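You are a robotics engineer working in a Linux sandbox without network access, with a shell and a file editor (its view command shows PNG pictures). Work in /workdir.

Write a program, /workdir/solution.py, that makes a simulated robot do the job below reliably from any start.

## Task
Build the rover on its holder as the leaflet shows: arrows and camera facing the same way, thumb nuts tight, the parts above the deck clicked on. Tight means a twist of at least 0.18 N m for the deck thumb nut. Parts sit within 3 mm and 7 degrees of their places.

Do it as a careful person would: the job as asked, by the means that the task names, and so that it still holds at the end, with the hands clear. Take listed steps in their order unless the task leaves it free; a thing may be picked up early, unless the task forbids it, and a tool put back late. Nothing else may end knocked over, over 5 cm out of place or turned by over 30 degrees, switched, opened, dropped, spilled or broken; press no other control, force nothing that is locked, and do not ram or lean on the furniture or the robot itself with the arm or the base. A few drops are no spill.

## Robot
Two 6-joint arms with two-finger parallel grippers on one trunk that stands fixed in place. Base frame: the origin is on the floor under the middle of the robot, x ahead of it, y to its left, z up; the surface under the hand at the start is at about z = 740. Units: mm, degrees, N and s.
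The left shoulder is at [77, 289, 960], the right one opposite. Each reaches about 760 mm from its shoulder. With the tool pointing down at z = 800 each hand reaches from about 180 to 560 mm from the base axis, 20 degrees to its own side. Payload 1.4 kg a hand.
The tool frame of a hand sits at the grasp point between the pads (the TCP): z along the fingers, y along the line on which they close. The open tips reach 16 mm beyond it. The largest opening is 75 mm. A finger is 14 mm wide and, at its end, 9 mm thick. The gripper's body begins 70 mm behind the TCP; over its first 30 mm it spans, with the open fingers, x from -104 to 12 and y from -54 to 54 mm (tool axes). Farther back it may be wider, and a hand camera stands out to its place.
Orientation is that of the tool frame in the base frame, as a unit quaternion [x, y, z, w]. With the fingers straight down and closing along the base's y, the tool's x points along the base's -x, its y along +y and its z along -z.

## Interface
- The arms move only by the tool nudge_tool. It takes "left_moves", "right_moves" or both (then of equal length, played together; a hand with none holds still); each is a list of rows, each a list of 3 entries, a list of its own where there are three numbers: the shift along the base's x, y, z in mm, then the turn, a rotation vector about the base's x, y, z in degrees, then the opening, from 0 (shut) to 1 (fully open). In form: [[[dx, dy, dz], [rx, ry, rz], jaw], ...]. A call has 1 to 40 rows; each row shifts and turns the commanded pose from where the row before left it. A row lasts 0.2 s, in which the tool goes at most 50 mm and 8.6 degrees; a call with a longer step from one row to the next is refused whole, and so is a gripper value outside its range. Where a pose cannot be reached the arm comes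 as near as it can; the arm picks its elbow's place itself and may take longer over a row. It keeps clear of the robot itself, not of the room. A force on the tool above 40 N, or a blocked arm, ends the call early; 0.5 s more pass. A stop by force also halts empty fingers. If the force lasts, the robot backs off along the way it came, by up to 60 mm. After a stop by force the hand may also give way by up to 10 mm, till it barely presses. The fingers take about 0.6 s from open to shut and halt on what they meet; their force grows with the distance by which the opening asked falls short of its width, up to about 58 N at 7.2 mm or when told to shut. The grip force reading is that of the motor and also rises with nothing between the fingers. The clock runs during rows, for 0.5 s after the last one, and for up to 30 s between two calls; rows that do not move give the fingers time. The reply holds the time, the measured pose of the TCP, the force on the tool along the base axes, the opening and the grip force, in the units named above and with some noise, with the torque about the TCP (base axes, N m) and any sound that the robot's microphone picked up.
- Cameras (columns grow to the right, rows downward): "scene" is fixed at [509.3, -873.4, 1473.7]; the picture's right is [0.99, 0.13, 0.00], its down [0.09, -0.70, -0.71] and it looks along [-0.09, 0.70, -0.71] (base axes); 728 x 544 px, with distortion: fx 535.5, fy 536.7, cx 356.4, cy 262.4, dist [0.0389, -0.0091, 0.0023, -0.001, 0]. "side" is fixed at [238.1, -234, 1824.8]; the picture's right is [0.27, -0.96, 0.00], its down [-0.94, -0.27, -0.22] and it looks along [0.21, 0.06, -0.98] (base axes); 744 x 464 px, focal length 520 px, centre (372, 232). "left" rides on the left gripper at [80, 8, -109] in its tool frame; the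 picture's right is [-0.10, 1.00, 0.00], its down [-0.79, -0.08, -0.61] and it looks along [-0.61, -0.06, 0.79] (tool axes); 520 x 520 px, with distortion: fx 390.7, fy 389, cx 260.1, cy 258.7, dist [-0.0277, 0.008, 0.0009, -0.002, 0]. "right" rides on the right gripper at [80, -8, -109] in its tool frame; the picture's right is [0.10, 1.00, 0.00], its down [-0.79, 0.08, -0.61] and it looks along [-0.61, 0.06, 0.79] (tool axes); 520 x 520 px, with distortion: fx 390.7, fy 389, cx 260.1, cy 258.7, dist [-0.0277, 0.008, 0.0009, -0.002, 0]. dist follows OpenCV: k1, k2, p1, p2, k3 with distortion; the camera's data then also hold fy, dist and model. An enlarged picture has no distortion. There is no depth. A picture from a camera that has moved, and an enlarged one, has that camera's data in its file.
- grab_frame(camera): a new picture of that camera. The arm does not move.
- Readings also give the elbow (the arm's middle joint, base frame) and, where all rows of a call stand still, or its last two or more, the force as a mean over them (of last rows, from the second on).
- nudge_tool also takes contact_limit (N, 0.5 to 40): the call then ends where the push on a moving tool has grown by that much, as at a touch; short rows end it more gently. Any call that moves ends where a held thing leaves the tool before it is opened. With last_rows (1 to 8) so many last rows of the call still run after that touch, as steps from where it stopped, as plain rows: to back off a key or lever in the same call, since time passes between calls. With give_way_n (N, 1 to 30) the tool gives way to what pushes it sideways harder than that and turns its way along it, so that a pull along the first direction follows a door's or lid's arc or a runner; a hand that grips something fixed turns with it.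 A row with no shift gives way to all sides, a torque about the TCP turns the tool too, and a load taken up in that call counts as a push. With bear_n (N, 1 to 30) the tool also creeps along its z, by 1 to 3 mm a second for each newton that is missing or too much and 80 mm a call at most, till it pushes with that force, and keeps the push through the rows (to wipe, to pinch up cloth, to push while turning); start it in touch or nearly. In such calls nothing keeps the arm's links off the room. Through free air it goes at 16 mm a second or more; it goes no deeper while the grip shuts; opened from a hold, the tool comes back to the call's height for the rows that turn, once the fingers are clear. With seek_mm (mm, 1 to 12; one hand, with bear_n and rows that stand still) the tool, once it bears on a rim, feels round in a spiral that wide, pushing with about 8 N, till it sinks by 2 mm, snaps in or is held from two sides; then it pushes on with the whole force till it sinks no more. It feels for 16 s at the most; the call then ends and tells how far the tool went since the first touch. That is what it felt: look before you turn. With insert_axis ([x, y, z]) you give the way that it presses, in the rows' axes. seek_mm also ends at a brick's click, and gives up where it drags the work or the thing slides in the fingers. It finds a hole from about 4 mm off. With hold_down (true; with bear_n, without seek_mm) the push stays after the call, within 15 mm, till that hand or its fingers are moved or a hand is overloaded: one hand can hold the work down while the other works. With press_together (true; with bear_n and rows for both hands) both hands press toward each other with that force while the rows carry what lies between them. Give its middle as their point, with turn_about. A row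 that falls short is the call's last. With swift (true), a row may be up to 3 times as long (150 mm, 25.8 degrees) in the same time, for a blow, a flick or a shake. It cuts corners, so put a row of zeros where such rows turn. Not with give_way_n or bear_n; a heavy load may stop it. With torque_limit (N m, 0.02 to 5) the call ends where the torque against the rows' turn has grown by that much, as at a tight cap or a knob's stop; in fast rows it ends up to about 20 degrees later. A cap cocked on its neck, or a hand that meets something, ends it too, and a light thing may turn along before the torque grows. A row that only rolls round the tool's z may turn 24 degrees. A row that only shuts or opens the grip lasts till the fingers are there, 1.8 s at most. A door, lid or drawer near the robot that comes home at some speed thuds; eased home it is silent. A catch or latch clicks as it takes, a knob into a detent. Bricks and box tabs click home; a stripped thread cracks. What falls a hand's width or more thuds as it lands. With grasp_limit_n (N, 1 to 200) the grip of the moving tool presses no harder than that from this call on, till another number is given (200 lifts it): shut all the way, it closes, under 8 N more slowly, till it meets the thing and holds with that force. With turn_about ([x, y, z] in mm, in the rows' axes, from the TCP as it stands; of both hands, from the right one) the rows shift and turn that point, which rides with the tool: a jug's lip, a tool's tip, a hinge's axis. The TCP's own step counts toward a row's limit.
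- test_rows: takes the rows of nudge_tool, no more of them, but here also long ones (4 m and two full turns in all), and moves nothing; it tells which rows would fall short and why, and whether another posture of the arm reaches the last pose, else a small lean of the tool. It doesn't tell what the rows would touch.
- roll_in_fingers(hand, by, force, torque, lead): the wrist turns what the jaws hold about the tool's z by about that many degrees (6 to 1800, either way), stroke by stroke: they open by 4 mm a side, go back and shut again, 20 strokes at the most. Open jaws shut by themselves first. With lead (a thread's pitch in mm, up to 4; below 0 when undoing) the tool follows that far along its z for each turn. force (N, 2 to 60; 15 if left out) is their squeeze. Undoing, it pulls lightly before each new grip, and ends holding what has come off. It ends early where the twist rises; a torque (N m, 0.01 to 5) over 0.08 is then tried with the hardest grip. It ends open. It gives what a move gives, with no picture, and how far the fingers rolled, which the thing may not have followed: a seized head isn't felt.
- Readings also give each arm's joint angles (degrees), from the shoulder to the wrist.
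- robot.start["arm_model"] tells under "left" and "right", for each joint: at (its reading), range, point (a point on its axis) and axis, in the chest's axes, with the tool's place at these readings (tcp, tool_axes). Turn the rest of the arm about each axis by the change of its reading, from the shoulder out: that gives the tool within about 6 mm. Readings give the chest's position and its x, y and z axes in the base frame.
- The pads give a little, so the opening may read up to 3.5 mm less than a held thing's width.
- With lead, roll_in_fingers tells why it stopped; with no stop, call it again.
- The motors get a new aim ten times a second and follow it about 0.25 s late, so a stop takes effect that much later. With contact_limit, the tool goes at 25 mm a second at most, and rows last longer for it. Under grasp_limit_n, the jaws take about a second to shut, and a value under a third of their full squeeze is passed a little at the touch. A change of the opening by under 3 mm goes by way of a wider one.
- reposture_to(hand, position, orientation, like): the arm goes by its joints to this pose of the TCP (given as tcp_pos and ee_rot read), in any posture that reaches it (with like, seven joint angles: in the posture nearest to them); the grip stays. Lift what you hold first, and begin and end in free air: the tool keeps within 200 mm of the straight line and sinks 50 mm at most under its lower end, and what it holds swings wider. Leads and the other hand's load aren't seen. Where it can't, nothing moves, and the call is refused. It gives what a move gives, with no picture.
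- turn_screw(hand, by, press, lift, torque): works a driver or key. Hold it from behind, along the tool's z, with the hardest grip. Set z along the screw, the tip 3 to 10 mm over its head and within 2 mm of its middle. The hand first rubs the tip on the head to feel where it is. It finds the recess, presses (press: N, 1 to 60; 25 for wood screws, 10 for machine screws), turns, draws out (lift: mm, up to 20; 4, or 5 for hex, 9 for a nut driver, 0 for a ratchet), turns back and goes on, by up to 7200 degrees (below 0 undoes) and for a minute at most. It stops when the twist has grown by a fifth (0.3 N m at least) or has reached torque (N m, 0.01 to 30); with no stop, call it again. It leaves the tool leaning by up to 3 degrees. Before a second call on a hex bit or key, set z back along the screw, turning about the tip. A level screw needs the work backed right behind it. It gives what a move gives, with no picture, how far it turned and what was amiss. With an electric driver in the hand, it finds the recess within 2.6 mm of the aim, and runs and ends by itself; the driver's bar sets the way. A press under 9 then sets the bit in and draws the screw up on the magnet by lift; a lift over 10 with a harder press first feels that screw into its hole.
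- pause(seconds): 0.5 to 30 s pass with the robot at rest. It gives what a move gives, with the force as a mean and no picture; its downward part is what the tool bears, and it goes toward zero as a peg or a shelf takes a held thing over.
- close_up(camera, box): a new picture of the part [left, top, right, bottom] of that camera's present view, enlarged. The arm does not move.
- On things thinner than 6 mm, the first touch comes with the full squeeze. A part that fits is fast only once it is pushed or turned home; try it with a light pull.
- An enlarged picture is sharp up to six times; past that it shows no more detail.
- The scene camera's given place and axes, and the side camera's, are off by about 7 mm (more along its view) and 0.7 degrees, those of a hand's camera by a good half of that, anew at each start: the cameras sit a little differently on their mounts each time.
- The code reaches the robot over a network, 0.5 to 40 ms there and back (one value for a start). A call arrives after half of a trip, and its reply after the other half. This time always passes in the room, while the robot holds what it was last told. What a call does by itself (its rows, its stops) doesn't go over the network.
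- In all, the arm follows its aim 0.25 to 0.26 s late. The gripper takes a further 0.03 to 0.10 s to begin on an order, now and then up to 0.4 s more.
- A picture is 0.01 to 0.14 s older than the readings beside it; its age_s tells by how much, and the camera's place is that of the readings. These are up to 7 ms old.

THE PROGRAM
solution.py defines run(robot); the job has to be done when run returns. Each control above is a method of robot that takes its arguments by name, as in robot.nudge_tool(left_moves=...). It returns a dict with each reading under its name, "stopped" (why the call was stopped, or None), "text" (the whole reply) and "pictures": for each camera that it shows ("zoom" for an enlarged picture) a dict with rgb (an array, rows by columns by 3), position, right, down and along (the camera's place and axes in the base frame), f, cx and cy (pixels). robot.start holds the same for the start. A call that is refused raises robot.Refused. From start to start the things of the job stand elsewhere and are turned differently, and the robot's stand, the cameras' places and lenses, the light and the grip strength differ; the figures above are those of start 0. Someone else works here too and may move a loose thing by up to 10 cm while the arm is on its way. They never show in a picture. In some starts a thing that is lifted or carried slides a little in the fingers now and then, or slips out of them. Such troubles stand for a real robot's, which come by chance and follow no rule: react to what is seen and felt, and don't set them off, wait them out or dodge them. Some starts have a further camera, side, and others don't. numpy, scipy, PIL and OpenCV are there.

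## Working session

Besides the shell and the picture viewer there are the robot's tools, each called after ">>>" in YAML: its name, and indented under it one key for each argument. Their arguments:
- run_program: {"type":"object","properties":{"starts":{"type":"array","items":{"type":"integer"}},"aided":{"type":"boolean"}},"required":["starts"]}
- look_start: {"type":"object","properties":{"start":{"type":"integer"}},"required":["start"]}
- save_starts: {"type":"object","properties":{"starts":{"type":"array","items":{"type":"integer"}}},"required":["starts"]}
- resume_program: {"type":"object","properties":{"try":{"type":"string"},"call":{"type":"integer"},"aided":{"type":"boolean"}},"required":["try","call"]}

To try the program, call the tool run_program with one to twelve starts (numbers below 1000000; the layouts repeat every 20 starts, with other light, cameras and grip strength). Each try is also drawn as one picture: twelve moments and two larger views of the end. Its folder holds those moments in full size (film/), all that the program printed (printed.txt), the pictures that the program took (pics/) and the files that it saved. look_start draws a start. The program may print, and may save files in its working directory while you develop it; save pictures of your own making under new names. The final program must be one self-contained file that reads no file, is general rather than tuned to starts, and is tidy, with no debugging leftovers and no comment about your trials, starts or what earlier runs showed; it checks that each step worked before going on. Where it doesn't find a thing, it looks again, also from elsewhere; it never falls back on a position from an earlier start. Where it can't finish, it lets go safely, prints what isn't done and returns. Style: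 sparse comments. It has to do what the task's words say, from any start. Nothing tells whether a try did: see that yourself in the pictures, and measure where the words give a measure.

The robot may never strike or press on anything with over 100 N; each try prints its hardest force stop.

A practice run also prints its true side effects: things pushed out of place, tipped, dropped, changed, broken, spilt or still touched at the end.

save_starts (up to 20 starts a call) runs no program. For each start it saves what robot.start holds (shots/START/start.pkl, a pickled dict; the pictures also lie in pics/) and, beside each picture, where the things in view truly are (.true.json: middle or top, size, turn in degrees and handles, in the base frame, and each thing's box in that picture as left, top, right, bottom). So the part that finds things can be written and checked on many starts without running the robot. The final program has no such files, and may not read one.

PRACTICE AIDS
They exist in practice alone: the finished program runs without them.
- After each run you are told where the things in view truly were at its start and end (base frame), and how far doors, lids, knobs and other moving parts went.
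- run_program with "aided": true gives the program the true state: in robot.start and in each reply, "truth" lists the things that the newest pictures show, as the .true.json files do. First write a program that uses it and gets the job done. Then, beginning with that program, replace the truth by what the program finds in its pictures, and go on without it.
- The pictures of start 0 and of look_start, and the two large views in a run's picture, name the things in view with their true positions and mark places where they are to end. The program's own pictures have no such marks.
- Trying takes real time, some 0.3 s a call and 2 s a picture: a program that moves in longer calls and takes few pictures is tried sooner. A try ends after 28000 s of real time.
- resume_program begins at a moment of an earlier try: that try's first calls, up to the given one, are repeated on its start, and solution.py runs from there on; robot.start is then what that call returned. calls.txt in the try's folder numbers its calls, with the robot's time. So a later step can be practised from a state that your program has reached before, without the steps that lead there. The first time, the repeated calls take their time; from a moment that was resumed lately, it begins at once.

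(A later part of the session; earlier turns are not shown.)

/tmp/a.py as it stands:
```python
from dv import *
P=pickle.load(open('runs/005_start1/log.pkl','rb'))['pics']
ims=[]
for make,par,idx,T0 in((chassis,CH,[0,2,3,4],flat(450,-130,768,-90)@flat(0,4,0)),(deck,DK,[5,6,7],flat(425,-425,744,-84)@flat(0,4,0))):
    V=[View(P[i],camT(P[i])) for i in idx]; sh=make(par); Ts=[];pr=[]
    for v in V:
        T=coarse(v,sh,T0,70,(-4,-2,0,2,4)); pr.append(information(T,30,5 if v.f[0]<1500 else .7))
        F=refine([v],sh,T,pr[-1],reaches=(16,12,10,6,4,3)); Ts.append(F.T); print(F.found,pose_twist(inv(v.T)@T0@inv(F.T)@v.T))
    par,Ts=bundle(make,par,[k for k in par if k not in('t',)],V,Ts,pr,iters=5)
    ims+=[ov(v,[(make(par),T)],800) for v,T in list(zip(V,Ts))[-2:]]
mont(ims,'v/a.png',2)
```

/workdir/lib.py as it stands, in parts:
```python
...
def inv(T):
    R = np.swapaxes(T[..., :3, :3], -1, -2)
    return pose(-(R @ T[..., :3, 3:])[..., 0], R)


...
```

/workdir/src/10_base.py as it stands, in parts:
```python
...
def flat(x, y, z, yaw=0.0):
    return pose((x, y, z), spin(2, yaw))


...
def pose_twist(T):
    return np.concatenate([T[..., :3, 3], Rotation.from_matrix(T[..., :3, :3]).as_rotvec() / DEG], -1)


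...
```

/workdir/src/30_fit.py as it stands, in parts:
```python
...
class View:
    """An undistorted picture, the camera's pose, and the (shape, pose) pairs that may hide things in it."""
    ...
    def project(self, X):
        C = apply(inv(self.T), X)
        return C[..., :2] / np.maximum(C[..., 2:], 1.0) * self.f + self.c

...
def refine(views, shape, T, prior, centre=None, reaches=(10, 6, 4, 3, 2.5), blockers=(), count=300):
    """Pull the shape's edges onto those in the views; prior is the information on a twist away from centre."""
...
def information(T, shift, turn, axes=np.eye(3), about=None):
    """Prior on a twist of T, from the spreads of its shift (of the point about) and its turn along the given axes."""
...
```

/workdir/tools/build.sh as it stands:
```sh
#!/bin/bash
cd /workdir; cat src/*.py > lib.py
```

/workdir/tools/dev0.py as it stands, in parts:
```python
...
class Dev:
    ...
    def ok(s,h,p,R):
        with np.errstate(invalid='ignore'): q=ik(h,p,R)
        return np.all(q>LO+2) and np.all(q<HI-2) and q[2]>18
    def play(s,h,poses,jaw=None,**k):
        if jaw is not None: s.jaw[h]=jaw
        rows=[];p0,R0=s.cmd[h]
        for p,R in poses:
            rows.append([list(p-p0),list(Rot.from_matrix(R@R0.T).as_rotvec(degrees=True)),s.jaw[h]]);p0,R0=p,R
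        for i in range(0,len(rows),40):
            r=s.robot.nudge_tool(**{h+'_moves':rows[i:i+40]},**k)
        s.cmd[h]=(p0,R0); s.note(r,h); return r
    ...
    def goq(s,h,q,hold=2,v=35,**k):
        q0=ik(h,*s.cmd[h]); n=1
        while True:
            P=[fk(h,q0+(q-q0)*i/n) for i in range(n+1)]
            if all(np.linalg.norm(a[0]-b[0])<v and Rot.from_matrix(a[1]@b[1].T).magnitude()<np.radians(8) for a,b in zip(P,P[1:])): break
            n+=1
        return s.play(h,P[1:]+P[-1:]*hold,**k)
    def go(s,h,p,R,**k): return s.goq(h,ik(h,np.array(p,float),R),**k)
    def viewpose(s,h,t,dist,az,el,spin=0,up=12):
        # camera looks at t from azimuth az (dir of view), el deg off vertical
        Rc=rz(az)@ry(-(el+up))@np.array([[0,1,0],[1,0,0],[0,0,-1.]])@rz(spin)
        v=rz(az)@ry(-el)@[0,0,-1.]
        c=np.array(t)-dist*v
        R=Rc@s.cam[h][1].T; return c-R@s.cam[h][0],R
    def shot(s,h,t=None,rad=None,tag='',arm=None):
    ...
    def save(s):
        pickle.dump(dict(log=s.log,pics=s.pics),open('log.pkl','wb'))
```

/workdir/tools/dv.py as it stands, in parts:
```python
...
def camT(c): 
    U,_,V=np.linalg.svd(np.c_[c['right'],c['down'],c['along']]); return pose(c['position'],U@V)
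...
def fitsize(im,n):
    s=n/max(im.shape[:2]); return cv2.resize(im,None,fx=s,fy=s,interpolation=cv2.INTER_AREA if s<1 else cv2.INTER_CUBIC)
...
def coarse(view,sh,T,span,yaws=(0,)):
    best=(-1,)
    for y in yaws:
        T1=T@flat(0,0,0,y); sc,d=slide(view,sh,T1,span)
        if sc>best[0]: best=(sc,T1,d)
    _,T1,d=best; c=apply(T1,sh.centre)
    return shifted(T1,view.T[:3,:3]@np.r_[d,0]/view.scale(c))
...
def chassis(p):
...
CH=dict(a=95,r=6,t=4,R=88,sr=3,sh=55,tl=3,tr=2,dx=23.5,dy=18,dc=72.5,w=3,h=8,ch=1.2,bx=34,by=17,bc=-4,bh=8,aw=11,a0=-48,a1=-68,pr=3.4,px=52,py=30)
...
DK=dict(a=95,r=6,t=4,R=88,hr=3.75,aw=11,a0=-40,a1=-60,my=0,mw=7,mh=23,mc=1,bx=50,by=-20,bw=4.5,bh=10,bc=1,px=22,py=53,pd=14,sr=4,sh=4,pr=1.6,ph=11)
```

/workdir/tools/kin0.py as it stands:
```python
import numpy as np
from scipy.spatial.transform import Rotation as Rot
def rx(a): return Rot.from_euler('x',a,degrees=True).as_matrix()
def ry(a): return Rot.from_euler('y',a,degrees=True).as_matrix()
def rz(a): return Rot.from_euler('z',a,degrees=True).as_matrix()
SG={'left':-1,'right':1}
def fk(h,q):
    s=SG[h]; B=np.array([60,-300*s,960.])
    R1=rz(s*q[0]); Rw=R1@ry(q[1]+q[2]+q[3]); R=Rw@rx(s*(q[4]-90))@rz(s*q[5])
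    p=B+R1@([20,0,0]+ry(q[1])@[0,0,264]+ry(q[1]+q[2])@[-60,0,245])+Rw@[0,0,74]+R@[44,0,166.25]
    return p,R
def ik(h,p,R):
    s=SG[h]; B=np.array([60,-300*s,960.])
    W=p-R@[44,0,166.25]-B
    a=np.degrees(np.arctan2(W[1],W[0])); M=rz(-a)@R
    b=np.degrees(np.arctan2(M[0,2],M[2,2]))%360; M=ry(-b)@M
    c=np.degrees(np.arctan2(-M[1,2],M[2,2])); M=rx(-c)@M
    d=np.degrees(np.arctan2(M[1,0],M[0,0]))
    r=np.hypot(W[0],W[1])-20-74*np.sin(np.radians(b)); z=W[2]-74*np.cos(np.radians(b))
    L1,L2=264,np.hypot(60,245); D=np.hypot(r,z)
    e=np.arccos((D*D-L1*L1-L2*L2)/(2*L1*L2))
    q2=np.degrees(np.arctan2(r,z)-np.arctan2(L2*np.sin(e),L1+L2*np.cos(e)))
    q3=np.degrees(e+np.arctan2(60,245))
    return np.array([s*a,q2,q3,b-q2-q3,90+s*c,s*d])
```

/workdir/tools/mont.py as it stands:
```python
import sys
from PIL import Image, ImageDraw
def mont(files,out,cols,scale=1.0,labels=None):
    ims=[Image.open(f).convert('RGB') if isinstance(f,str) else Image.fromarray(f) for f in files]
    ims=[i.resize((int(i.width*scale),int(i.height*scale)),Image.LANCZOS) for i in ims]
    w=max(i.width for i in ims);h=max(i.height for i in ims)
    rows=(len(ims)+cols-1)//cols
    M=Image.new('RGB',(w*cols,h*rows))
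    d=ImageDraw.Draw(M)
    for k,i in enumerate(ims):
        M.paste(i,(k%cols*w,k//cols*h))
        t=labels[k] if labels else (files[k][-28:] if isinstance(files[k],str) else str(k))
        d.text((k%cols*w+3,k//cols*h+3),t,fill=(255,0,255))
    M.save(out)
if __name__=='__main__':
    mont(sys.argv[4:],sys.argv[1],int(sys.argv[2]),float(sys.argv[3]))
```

View /workdir/v/a.png

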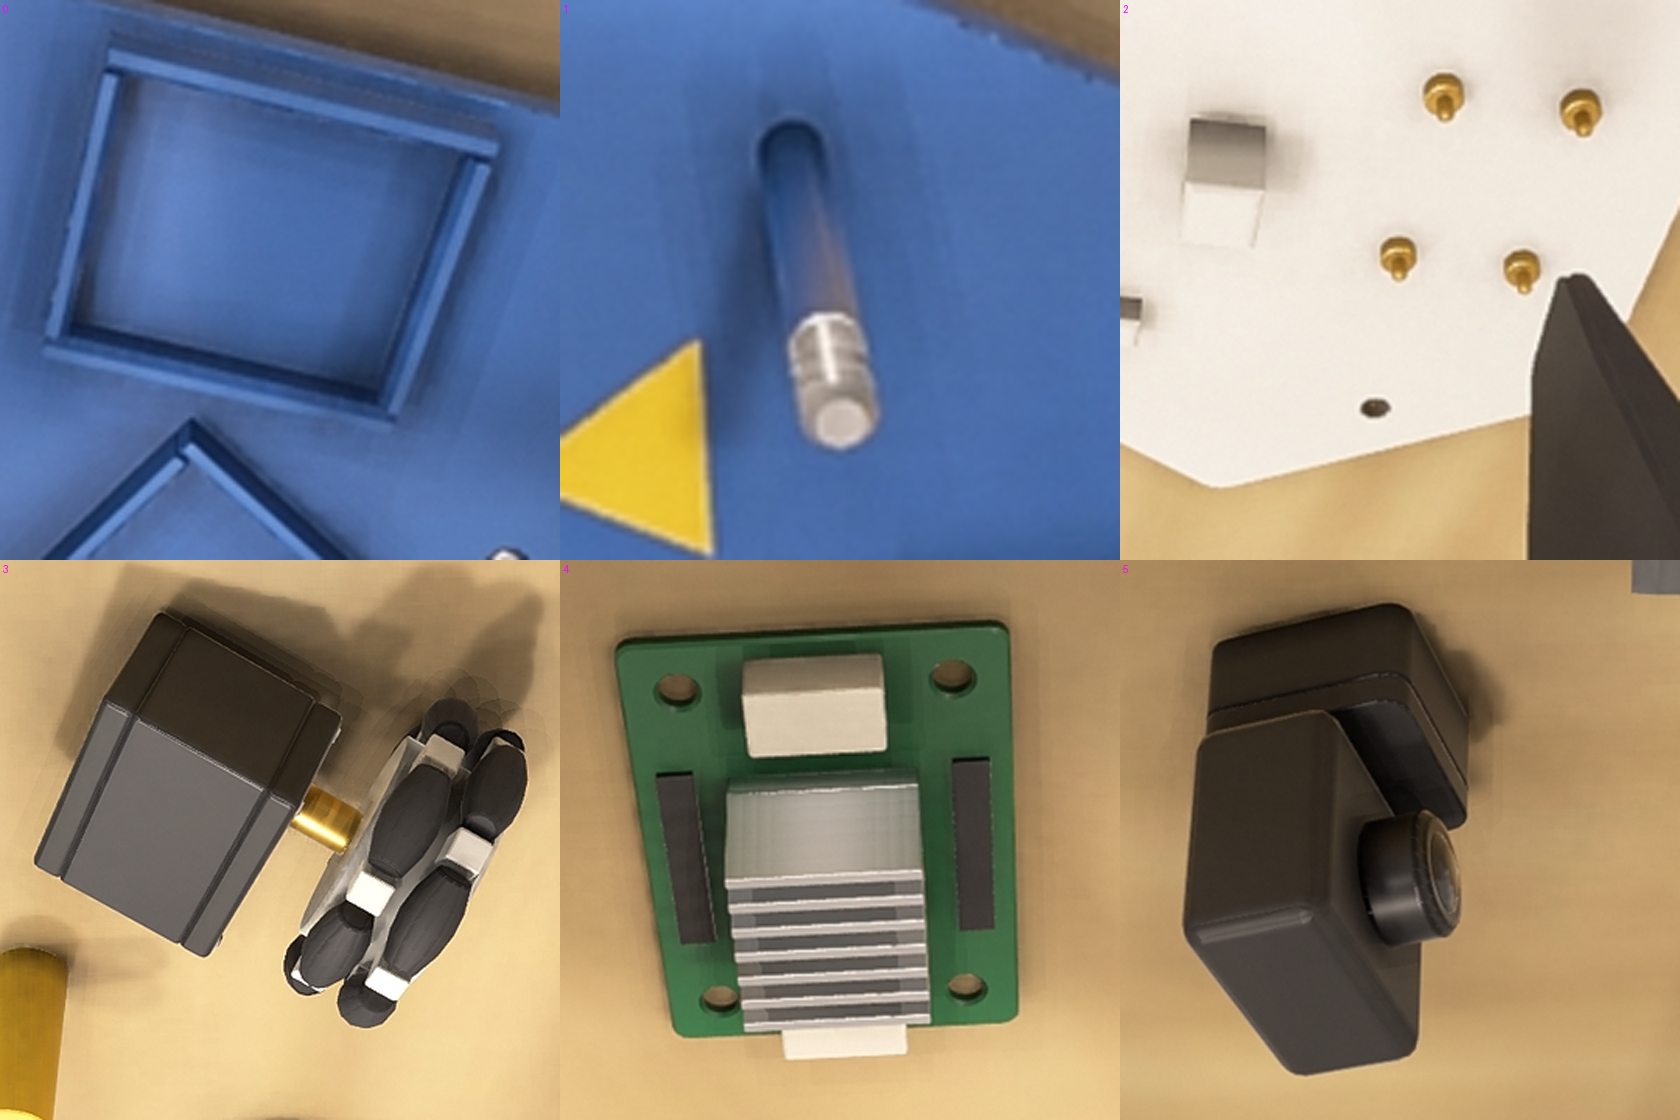

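```bash
cd /workdir; echo $PYTHONPATH; cat > py <<'E'
#!/bin/bash
cd /workdir; tools/build.sh; OMP_NUM_THREADS=1 OPENBLAS_NUM_THREADS=1 PYTHONPATH=$PYTHONPATH:/workdir/tools:/workdir exec python3 "$@"
E
chmod +x py; time ./py /tmp/a.py
```

```text
0.6808570105490817 [ -0.04 -14.26  -4.17  -0.82  -0.15   0.05]
0.60897766908703 [-3.03 12.63  0.34  4.18 -1.01 -2.11]
0.6447687395323645 [-1.52  5.48 10.22 -0.83 -1.49 -3.45]
0.6301193625754187 [-7.73 12.12 -1.06  3.78  2.91  1.05]
a=94.99(0.03) r=6.23(0.03) R=86.99(0.07) sr=2.96(0.04) sh=55.13(0.08) tl=3.11(0.14) tr=2.29(0.04) dx=23.23(0.03) dy=18.32(0.03) dc=72.17(0.03) w=2.65(0.01) h=7.54(0.04) ch=1.46(0.03) bx=34.14(0.04) by=16.85(0.03) bc=-3.79(0.05) bh=8.02(0.04) aw=11.14(0.05) a0=-47.93(0.06) a1=-68.16(0.07) pr=3.51(0.05) px=52.84(0.21) py=29.91(0.21) res [0.74 0.88 0.8  0.91]
0.7617759794630736 [ 6.07  7.47 -0.55  3.38 -0.1  -1.95]
0.7164807023764358 [ 5.63 -0.77  0.91 -0.49 -2.   -3.67]
0.7153940101240288 [-0.6  11.39  7.14  1.88  2.44  1.47]
a=95.06(0.03) r=6.25(0.10) R=87.07(0.14) hr=3.45(0.05) aw=10.94(0.16) a0=-39.98(0.15) a1=-59.87(0.06) my=-2.09(0.12) mw=7.74(0.19) mh=23.40(0.65) mc=1.32(0.08) bx=49.97(0.21) by=-21.46(0.14) bw=4.48(0.07) bh=9.76(0.65) bc=1.25(0.09) px=22.07(0.07) py=52.38(0.07) pd=14.21(0.07) sr=3.55(0.07) sh=3.77(0.12) pr=1.59(0.08) ph=11.18(0.08) res [0.61 0.44 0.43]
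real	0m20.391s
user	0m19.368s
sys	0m0.782s
```

View /workdir/v/a.png

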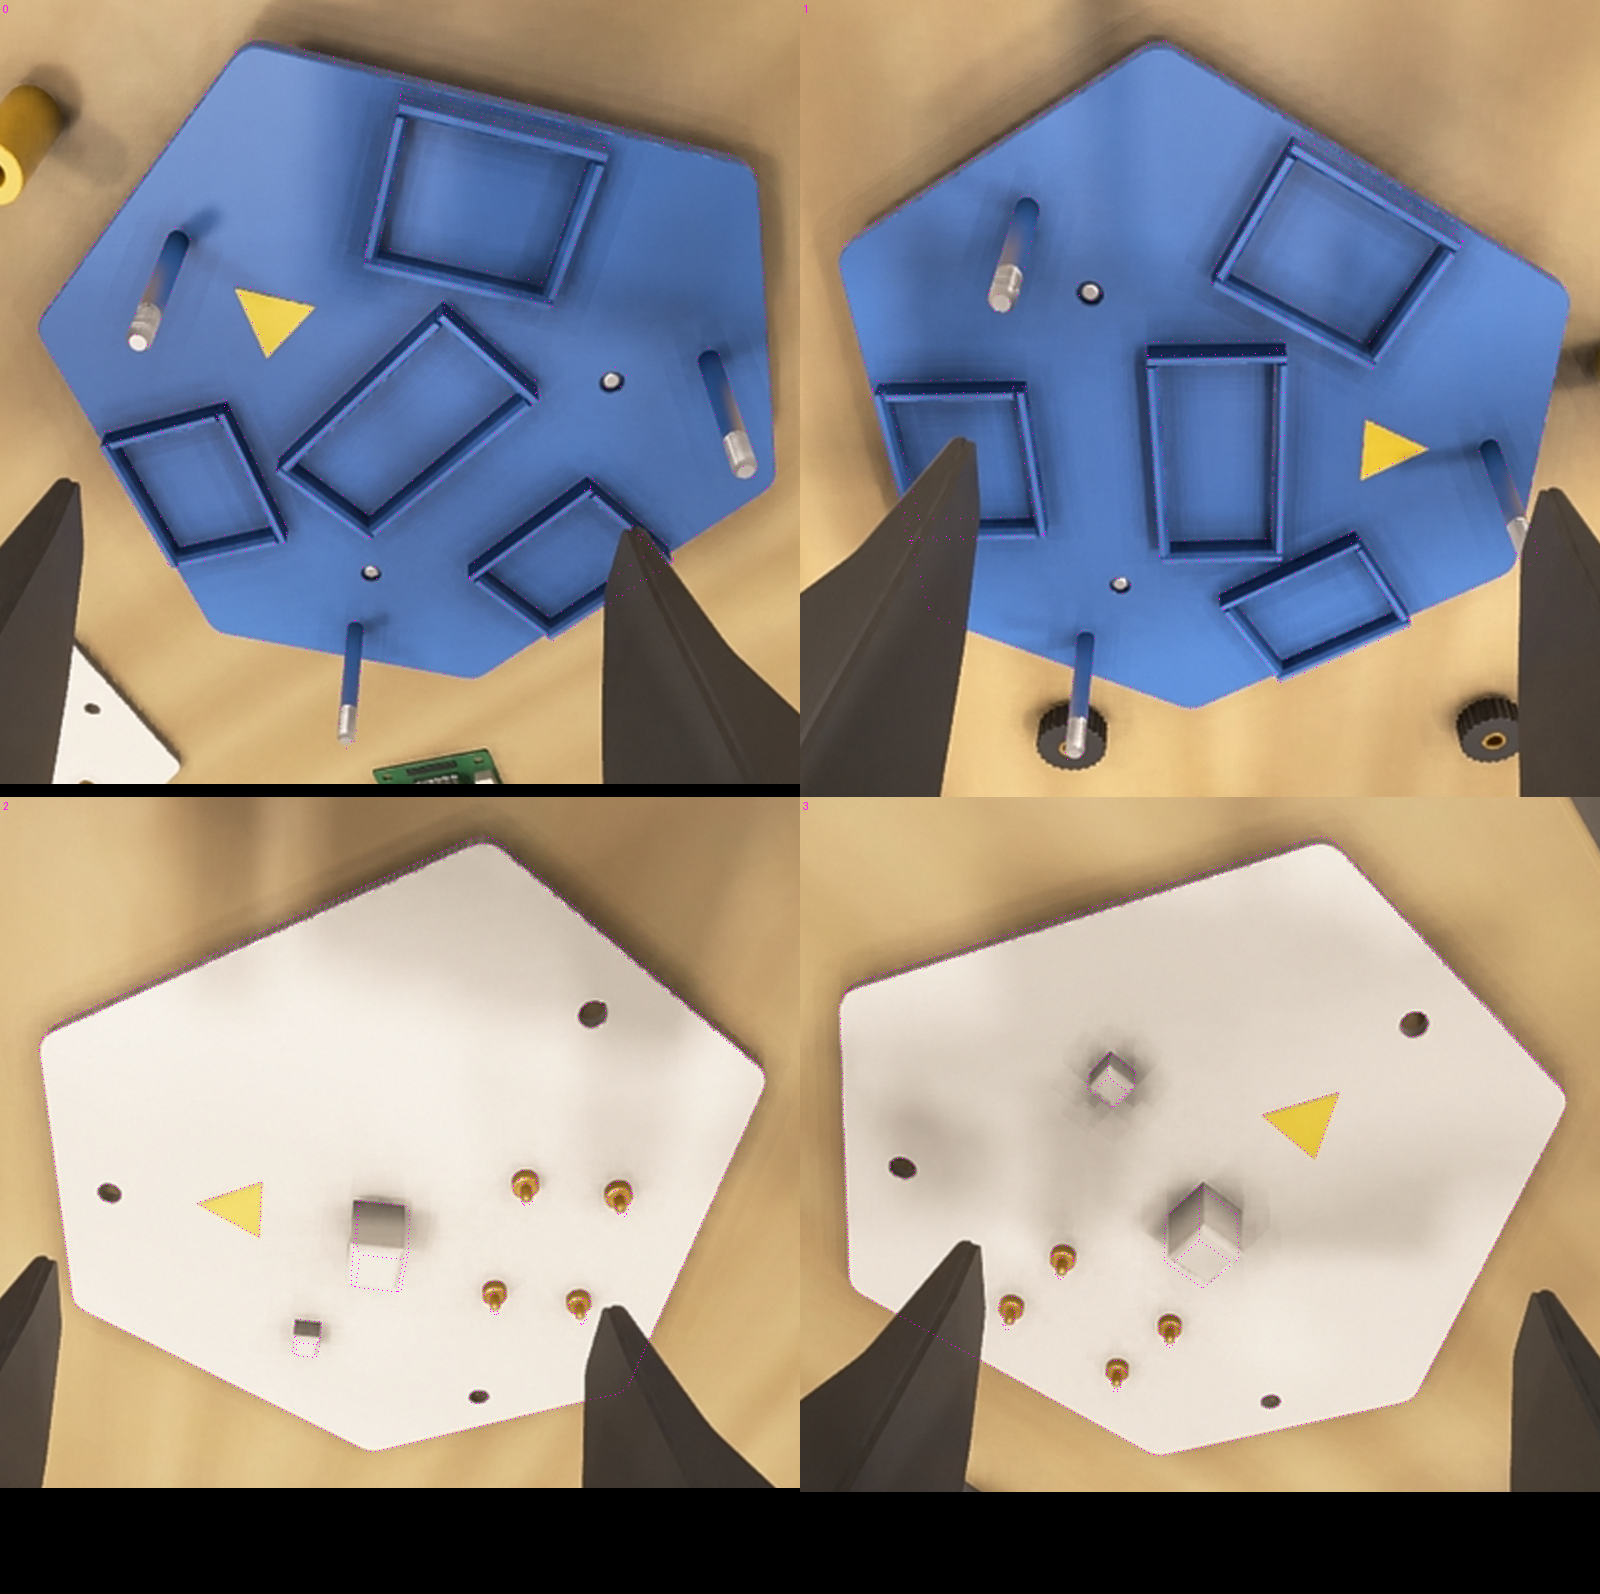

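```bash
cd /workdir; cat > solution.py <<'E'
import sys; sys.path.insert(0,'/workdir/tools')
from dev0 import *
def run(robot):
    d=Dev(robot); rng=np.random.default_rng(1)
    def full(h,tag):
        P=robot.close_up(camera=h,box=[0,0,520,520]); c=P['pictures']['zoom']
        d.pics.append(dict(c,cam=h,tag=tag,r={k:v for k,v in d.last.items() if k not in('pictures','truth')},cmd=dict(d.cmd)))
    def rnd(h,t,n,tag,dist=(200,380),zmin=860,rad=None):
        Q=[]
        for it in range(20000):
            p,R=d.viewpose(h,np.array(t)+rng.uniform(-1,1,3)*[1,1,0]*(30 if rad is None else 0),rng.uniform(*dist),rng.uniform(-180,180),rng.uniform(10,60),spin=rng.uniform(-25,25),up=8 if rad is None else 3)
            if d.ok(h,p,R) and p[2]>zmin and R[2,2]<-.75 and p[0]<560 and (p+R@[80,0,-109])[2]>880: Q.append(ik(h,p,R))
            if len(Q)==n: break
        for q in sorted(Q,key=lambda q:q[5]):
            d.goq(h,q,hold=3)
            if rad is None: full(h,tag)
            else: d.shot(h,t,rad,tag)
    rnd('right',[450,-130,770],24,'chassis')
    p,R=d.viewpose('right',[450,-130,770],260,20,35); q=ik('right',p,R); d.goq('right',q)
    for j in range(6):
        for s in(1,-1):
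            d.goq('right',q+s*6*np.eye(6)[j],hold=0); d.goq('right',q-s*np.eye(6)[j]*[.45,1.4,1.05,.75,.7,.6],hold=3); full('right','play')
    D=np.diag([-1.,1,-1])
    d.go('right',[420,-330,930],D)
    rnd('right',[455,-425,750],6,'deckc',(170,200),790,75)
    rnd('right',[415,-450,750],5,'deckc',(170,200),790,60)
    d.go('right',[300,-450,950],D)
    rnd('left',[450,-130,770],14,'chassis',(260,400))
    for roll in(-90,0,90):
        for jaw in (1,0):
            p=np.array([380,300,930.]); d.go('left',p,rz(roll)@D,jaw=jaw,hold=5); d.shot('scene',p+[0,0,60],150,'grip')
    for jaw in (0,.2,.4,.6,1):
        d.play('left',[d.cmd['left']]*5,jaw=jaw); full('left','fing')
    d.save()
E
```

```text
(no output)
```

>>> run_program:
  starts: [1,14]

```text
start 1: the program ran to its end; ended at 178 s after 159 calls; force stops 0; side effects: none; picture: runs/006_start1/film.png
truly, at the start (base frame, mm): wheel drive middle [471.0, 313.0, 762.0], turned 142.0 degrees; wheel drive middle [505.0, 175.0, 762.0], turned -18.0 degrees; wheel drive middle [625.0, 325.0, 762.0], turned 27.0 degrees; battery pack middle [402.0, 150.0, 752.0], turned -96.0 degrees; deck spacer middle [381.0, 301.0, 760.0], turned 57.0 degrees; deck spacer middle [321.0, -143.0, 760.0], turned 103.0 degrees; deck spacer middle [456.0, 93.0, 760.0], turned -100.0 degrees; rover deck middle [425.0, -425.0, 754.0], turned -84.0 degrees; deck thumb nut middle [512.0, 20.0, 747.0], turned -69.0 degrees; deck thumb nut middle [339.0, 24.0, 747.0], turned -2.0 degrees; deck thumb nut middle [697.0, -167.0, 747.0], turned -17.0 degrees; driver board middle [614.0, -277.0, 749.0], turned 63.0 degrees; camera mast middle [605.0, -375.0, 787.0], turned -7.0 degrees; mast camera middle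 [726.0, -422.0, 763.0], turned -168.0 degrees; stop button middle [532.0, -590.0, 755.0], turned 27.0 degrees; rover chassis middle [450.0, -130.0, 793.0], turned -90.0 degrees
truly, at the end (base frame, mm): wheel drive middle [471.0, 313.0, 762.0], turned 142.0 degrees; wheel drive middle [505.0, 175.0, 762.0], turned -18.0 degrees; wheel drive middle [625.0, 325.0, 762.0], turned 27.0 degrees; battery pack middle [402.0, 150.0, 752.0], turned -96.0 degrees; deck spacer middle [381.0, 301.0, 760.0], turned 57.0 degrees; deck spacer middle [321.0, -143.0, 760.0], turned 103.0 degrees; deck spacer middle [456.0, 93.0, 760.0], turned -100.0 degrees; rover deck middle [425.0, -425.0, 754.0], turned -84.0 degrees; deck thumb nut middle [512.0, 20.0, 747.0], turned -69.0 degrees; deck thumb nut middle [339.0, 24.0, 747.0], turned -2.0 degrees; deck thumb nut middle [697.0, -167.0, 747.0], turned -17.0 degrees; driver board middle [614.0, -277.0, 749.0], turned 63.0 degrees; camera mast middle [605.0, -375.0, 787.0], turned -7.0 degrees; mast camera middle [726.0, -422.0, 763.0], turned -168.0 degrees; stop button middle [532.0, -590.0, 755.0], turned 27.0 degrees; wheel rest middle [614.0, 140.0, 750.0], turned -90.0 degrees

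start 14: the program ran to its end; ended at 174 s after 159 calls; force stops 0; side effects: none; picture: runs/006_start14/film.png
truly, at the start (base frame, mm): wheel drive middle [622.0, 230.0, 765.0], turned -68.0 degrees; wheel drive middle [551.0, 131.0, 772.0], turned 179.0 degrees; wheel drive middle [618.0, -59.0, 762.0], turned 2.0 degrees; battery pack middle [349.0, 206.0, 752.0], turned 33.0 degrees; deck spacer middle [635.0, 46.0, 760.0], turned -120.0 degrees; deck spacer middle [506.0, 240.0, 760.0], turned -114.0 degrees; deck spacer middle [396.0, 86.0, 760.0], turned 15.0 degrees; rover deck middle [396.0, -436.0, 754.0], turned -91.0 degrees; deck thumb nut middle [467.0, 32.0, 747.0], turned -16.0 degrees; deck thumb nut middle [375.0, 11.0, 747.0], turned 115.0 degrees; deck thumb nut middle [293.0, -109.0, 747.0], turned 1.0 degrees; driver board middle [542.0, -276.0, 749.0], turned -103.0 degrees; camera mast middle [652.0, -582.0, 787.0], turned -19.0 degrees; mast camera middle [680.0, -492.0, 763.0], turned 41.0 degrees; stop button middle [566.0, -531.0, 755.0], turned -59.0 degrees; servo driver box middle [394.0, 740.0, 748.0], turned -15.0 degrees
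truly, at the end (base frame, mm): wheel drive middle [622.0, 230.0, 765.0], turned -68.0 degrees; wheel drive middle [551.0, 131.0, 772.0], turned 179.0 degrees; wheel drive middle [618.0, -59.0, 762.0], turned 2.0 degrees; battery pack middle [349.0, 206.0, 752.0], turned 33.0 degrees; deck spacer middle [635.0, 46.0, 760.0], turned -120.0 degrees; deck spacer middle [506.0, 240.0, 760.0], turned -114.0 degrees; deck spacer middle [396.0, 86.0, 760.0], turned 15.0 degrees; rover deck middle [396.0, -436.0, 754.0], turned -91.0 degrees; deck thumb nut middle [467.0, 32.0, 747.0], turned -16.0 degrees; deck thumb nut middle [375.0, 11.0, 747.0], turned 115.0 degrees; deck thumb nut middle [293.0, -109.0, 747.0], turned 1.0 degrees; driver board middle [542.0, -276.0, 749.0], turned -103.0 degrees; camera mast middle [652.0, -582.0, 787.0], turned -19.0 degrees; mast camera middle [680.0, -492.0, 763.0], turned 41.0 degrees; stop button middle [566.0, -531.0, 755.0], turned -59.0 degrees; wheel rest middle [564.0, 139.0, 750.0], turned -91.0 degrees
```

```bash
cd /workdir; cat > /tmp/a.py <<'E'
from dv import *
P=pickle.load(open('runs/006_start1/log.pkl','rb'))['pics']
G=[p for p in P if p['tag']=='grip']
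P2=pickle.load(open('runs/006_start14/log.pkl','rb'))['pics']
G+=[p for p in P2 if p['tag']=='grip']
mont([fitsize(G[i]['rgb'],520) for i in(0,2,4,6,8,10)],'v/a.png',3)
print([G[i]['position'] for i in (0,6)])
mont([p['rgb'] for p in P if p['tag']=='deckc'][:10:2]+[[p['rgb'] for p in P if p['tag']=='fing'][3]],'v/b.png',3)
E
./py /tmp/a.py
```

```text
[array([ 122.5,  433.1, 1768. ]), array([ 139.9,  499.3, 1759.4])]
```

View /workdir/v/a.png

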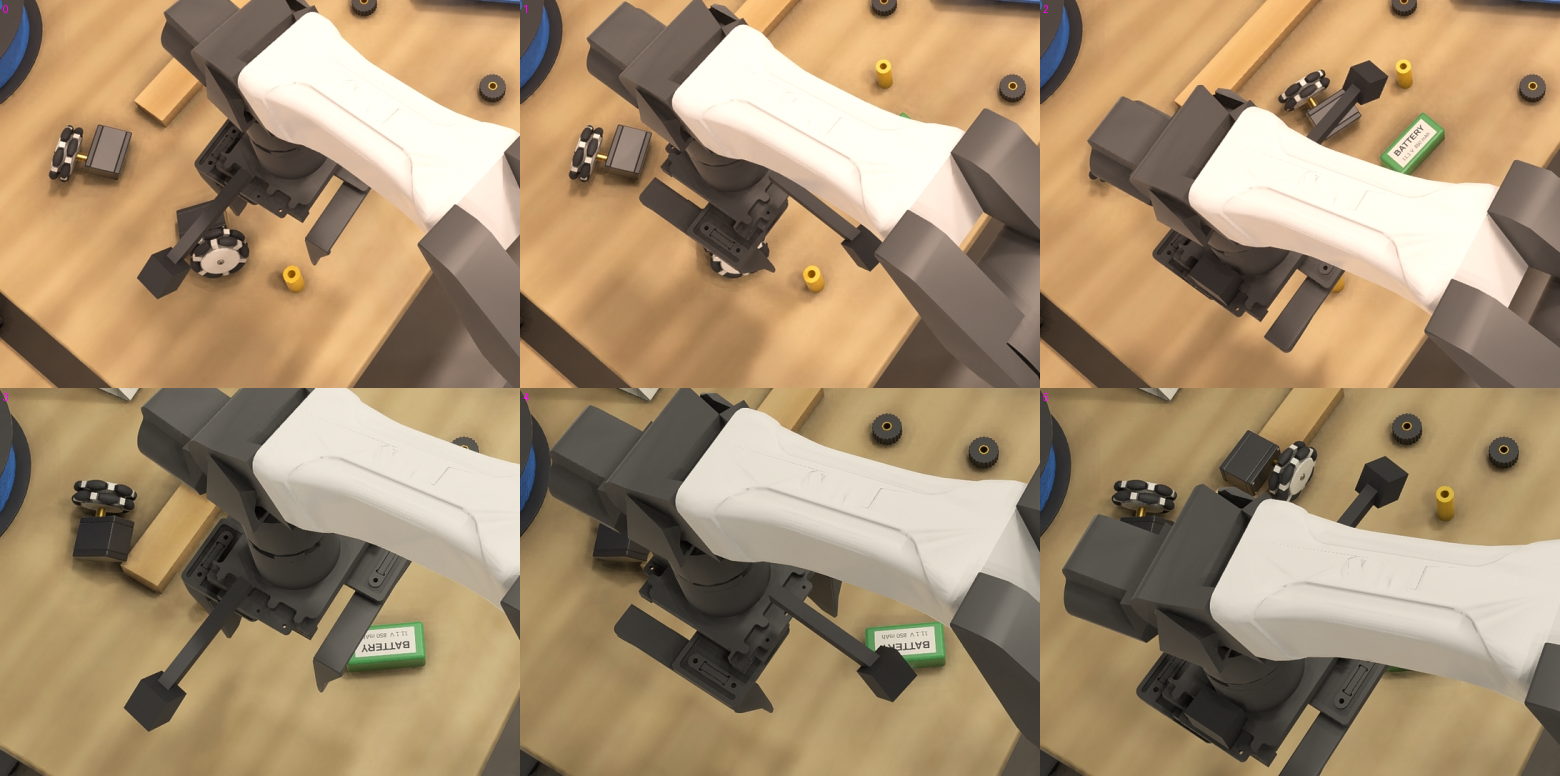

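View /workdir/v/b.png

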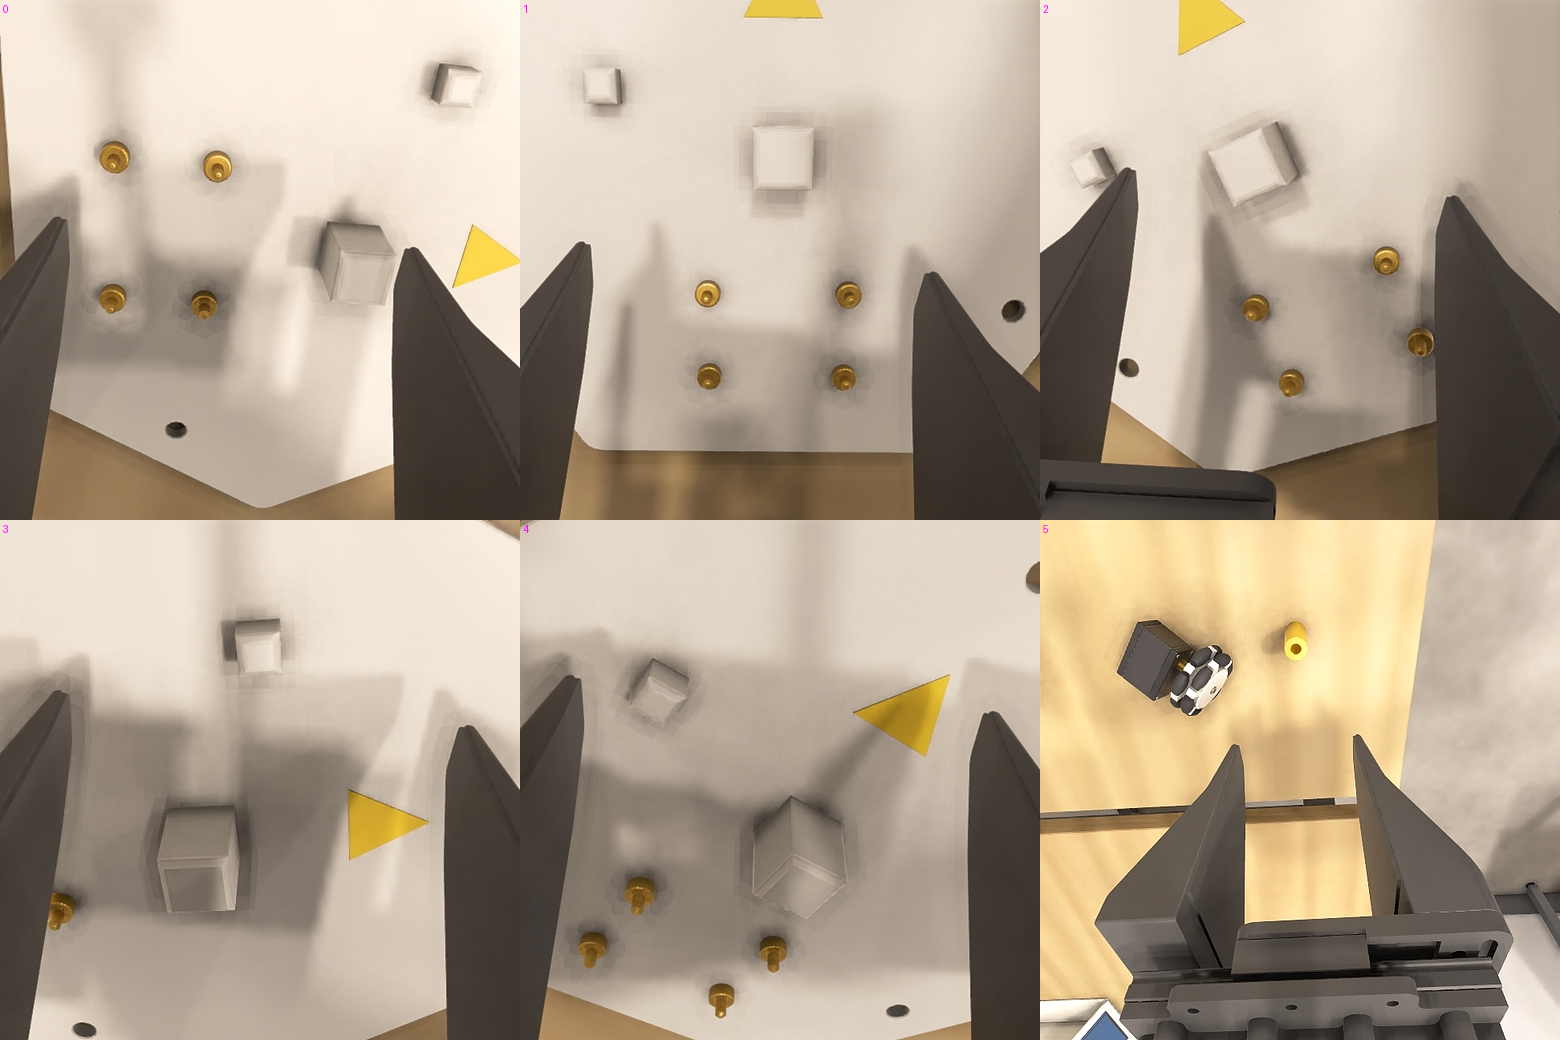

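```bash
cd /workdir; cat >> tools/dv.py <<'E'
CH.update(a=95,r=6.2,R=87,sr=3,sh=55,tl=3.1,tr=2.2,dx=23.2,dy=18.3,dc=72.2,w=2.65,h=7.6,ch=1.4,bx=34,by=17,bc=-3.9,bh=8,aw=11,a0=-48,a1=-68,pr=3.5,px=52.5,py=30)
DK.update(a=95,r=6.2,R=87,hr=3.5,my=-2,mw=8,mh=23,mc=1.3,bx=50,by=-22,bw=4.5,bh=10,bc=1.2,px=22,py=52,pd=14,sr=3.5,sh=4,pr=1.6,ph=11)
class MV(View):
    mask=None
    def hidden(self,X,blockers=(),grow=1.0):
        out=View.hidden(self,X,blockers,grow)
        if self.mask is not None:
            uv=self.project(X).round().astype(int).clip(0,519); out|=self.mask[uv[:,1],uv[:,0]]
        return out
def darkmask(rgb):
    m=(cv2.GaussianBlur(rgb,(0,0),1.5).max(2)<125)&(np.ptp(rgb.astype(int),axis=2)<35); m=cv2.morphologyEx(m.astype('u1'),cv2.MORPH_OPEN,np.ones((5,5))); n,l=cv2.connectedComponents(m)
    ids=np.unique(np.r_[l[-1],l[260:,0],l[260:,-1]]); return cv2.dilate(np.isin(l,ids[ids>0]).astype('u1'),np.ones((11,11)))>0
E
cat > /tmp/a.py <<'E'
from dv import *
import kin0
sh=chassis(CH); out={}
for run,T0 in(('006_start1',flat(450,-130,768,-90)),('006_start14',flat(400,-130,768,-90))):
    T0=T0@flat(0,4,0)
    P=pickle.load(open(f'runs/{run}/log.pkl','rb'))['pics']; O=[]
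    for i,p in enumerate(P):
        if p['tag'] not in('chassis','play'): continue
        v=MV(p,camT(p)); v.mask=darkmask(p['rgb'])
        T=coarse(v,sh,T0,60,(-4,0,4)); pr=information(T,30,5)
        F=refine([v],sh,T,pr,reaches=(16,12,10,6,4,3,2.5))
        Tc=T0@inv(F.T)@v.T
        O.append(dict(h=p['cam'],tag=p['tag'],r=p['r'],cmd=p['cmd'],Tread=v.T,Ttrue=Tc,info=F.info,found=F.found,M=inv(v.T)@F.T))
        if i%6==0 or p['tag']=='play' or F.found<.55: print(i,p['cam'],p['tag'],round(F.found,2),pose_twist(inv(v.T)@Tc),np.sqrt(np.diag(np.linalg.inv(F.info))))
    out[run]=(T0,O)
pickle.dump(out,open('/tmp/cal.pkl','wb'))
E
time ./py /tmp/a.py
```

```text
0 right chassis 0.82 [-1.99  1.18  3.91  1.08  2.28  2.63] [1.08 0.33 0.81 0.31 0.29 0.26]
6 right chassis 0.81 [-8.87  7.91 -2.45  3.77  1.18 -0.51] [0.17 0.14 0.46 0.34 0.32 0.15]
12 right chassis 0.76 [-0.61 10.    1.39  2.51 -1.92 -2.36] [0.18 0.17 0.51 0.33 0.44 0.15]
18 right chassis 0.83 [ 4.21  1.51  5.04 -0.16 -2.67 -2.65] [0.16 0.14 0.47 0.38 0.38 0.14]
24 right play 0.82 [-4.23  7.16  1.78  3.66 -0.72 -2.17] [0.14 0.19 0.38 0.25 0.3  0.13]
25 right play 0.8 [-5.43  7.42  1.61  3.71 -0.79 -2.12] [0.14 0.19 0.39 0.26 0.32 0.13]
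26 right play 0.79 [-3.81  6.85  1.8   3.65 -0.66 -2.32] [0.14 0.2  0.4  0.25 0.31 0.13]
27 right play 0.8 [-3.94  8.28  1.25  3.62 -0.68 -2.28] [0.14 0.19 0.39 0.26 0.3  0.13]
28 right play 0.79 [-4.16  7.66  1.52  3.74 -0.62 -2.26] [0.14 0.19 0.39 0.26 0.31 0.13]
29 right play 0.8 [-4.01  7.45  1.35  3.66 -0.66 -2.21] [0.14 0.21 0.4  0.26 0.32 0.14]
30 right play 0.8 [-4.6   7.33  1.37  3.69 -0.58 -2.12] [0.15 0.21 0.4  0.25 0.32 0.14]
31 right play 0.78 [-3.92  7.7   1.47  3.65 -0.67 -2.25] [0.15 0.21 0.41 0.26 0.32 0.14]
32 right play 0.82 [-5.2   7.39  1.59  3.68 -0.72 -2.24] [0.15 0.21 0.4  0.25 0.33 0.14]
33 right play 0.81 [-4.48  7.32  1.62  3.64 -0.58 -2.15] [0.15 0.21 0.4  0.24 0.32 0.14]
34 right play 0.81 [-4.4   7.72  1.3   3.66 -0.65 -2.17] [0.15 0.21 0.4  0.24 0.31 0.14]
35 right play 0.82 [-4.72  7.74  1.17  3.68 -0.56 -2.28] [0.15 0.21 0.4  0.25 0.32 0.14]
48 left chassis 0.86 [-7.81  0.12 -7.08  1.48  2.73 -2.28] [0.66 0.25 0.77 0.32 0.33 0.22]
54 left chassis 0.84 [-5.3  -2.92 -3.92  0.79  2.96 -1.83] [0.31 0.26 0.46 0.22 0.27 0.16]
60 left chassis 0.82 [-5.09 -2.11 -3.41  0.04  2.94 -1.94] [0.23 0.57 0.84 0.34 0.4  0.2 ]
0 right chassis 0.82 [ 2.01 25.99 41.3   0.35  0.94  1.83] [0.78 0.21 0.69 0.26 0.28 0.2 ]
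6 right chassis 0.87 [21.68 38.84 21.29  1.48  0.28  0.14] [0.14 0.13 0.46 0.29 0.34 0.12]
9 right chassis 0.52 [66.65 24.95  8.13  5.32 -5.24 -0.96] [0.24 0.23 0.81 0.5  0.77 0.2 ]
12 right chassis 0.86 [51.74  4.91  3.92  0.94 -0.57 -0.77] [0.16 0.15 0.47 0.4  0.37 0.13]
18 right chassis 0.83 [ 38.99 -35.97 -10.79  -0.45  -1.07  -0.81] [0.16 0.14 0.48 0.42 0.4  0.13]
24 right play 0.79 [47.95 14.59  9.05  1.69  0.01 -0.56] [0.13 0.17 0.36 0.27 0.29 0.14]
25 right play 0.8 [46.93 15.14  9.71  1.66 -0.37 -0.46] [0.12 0.17 0.36 0.26 0.28 0.13]
26 right play 0.65 [43.22 18.56  9.31  2.47  0.44 -0.  ] [0.14 0.2  0.45 0.31 0.39 0.16]
27 right play 0.79 [48.19 15.22  9.25  1.6  -0.19 -0.58] [0.13 0.17 0.37 0.27 0.28 0.13]
28 right play 0.82 [46.04 14.88  9.55  1.67  0.04 -0.42] [0.13 0.17 0.36 0.27 0.28 0.13]
29 right play 0.82 [45.24 15.71  9.63  1.74  0.2  -0.36] [0.14 0.18 0.38 0.29 0.3  0.14]
30 right play 0.71 [42.6  19.51  9.37  2.64  0.69 -0.21] [0.15 0.2  0.45 0.31 0.34 0.14]
31 right play 0.8 [47.49 15.02  9.56  1.63 -0.06 -0.55] [0.13 0.17 0.36 0.27 0.29 0.13]
32 right play 0.8 [47.81 14.77  9.3   1.63 -0.34 -0.7 ] [0.13 0.17 0.36 0.27 0.3  0.13]
33 right play 0.26 [-3.25 -1.78 -6.67 -0.09  0.43  1.79] [0.22 0.31 0.67 0.51 0.88 0.34]
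34 right play 0.81 [48.21 15.09  9.51  1.63 -0.24 -0.62] [0.12 0.17 0.36 0.27 0.28 0.13]
35 right play 0.81 [47.75 15.13  9.54  1.61 -0.15 -0.71] [0.13 0.17 0.37 0.27 0.28 0.13]
48 left chassis 0.87 [ 22.34 -28.36 -40.17   0.42  -0.74   1.66] [0.86 0.2  0.8  0.27 0.34 0.22]
54 left chassis 0.55 [ 32.7    7.21 -29.98   3.01   1.75   3.79] [0.44 0.24 0.56 0.36 0.35 0.2 ]
60 left chassis 0.86 [ 51.08   5.26 -12.01   0.13  -0.6    2.05] [0.29 0.39 0.71 0.34 0.34 0.17]
real	0m42.607s
user	0m40.878s
sys	0m1.796s
```

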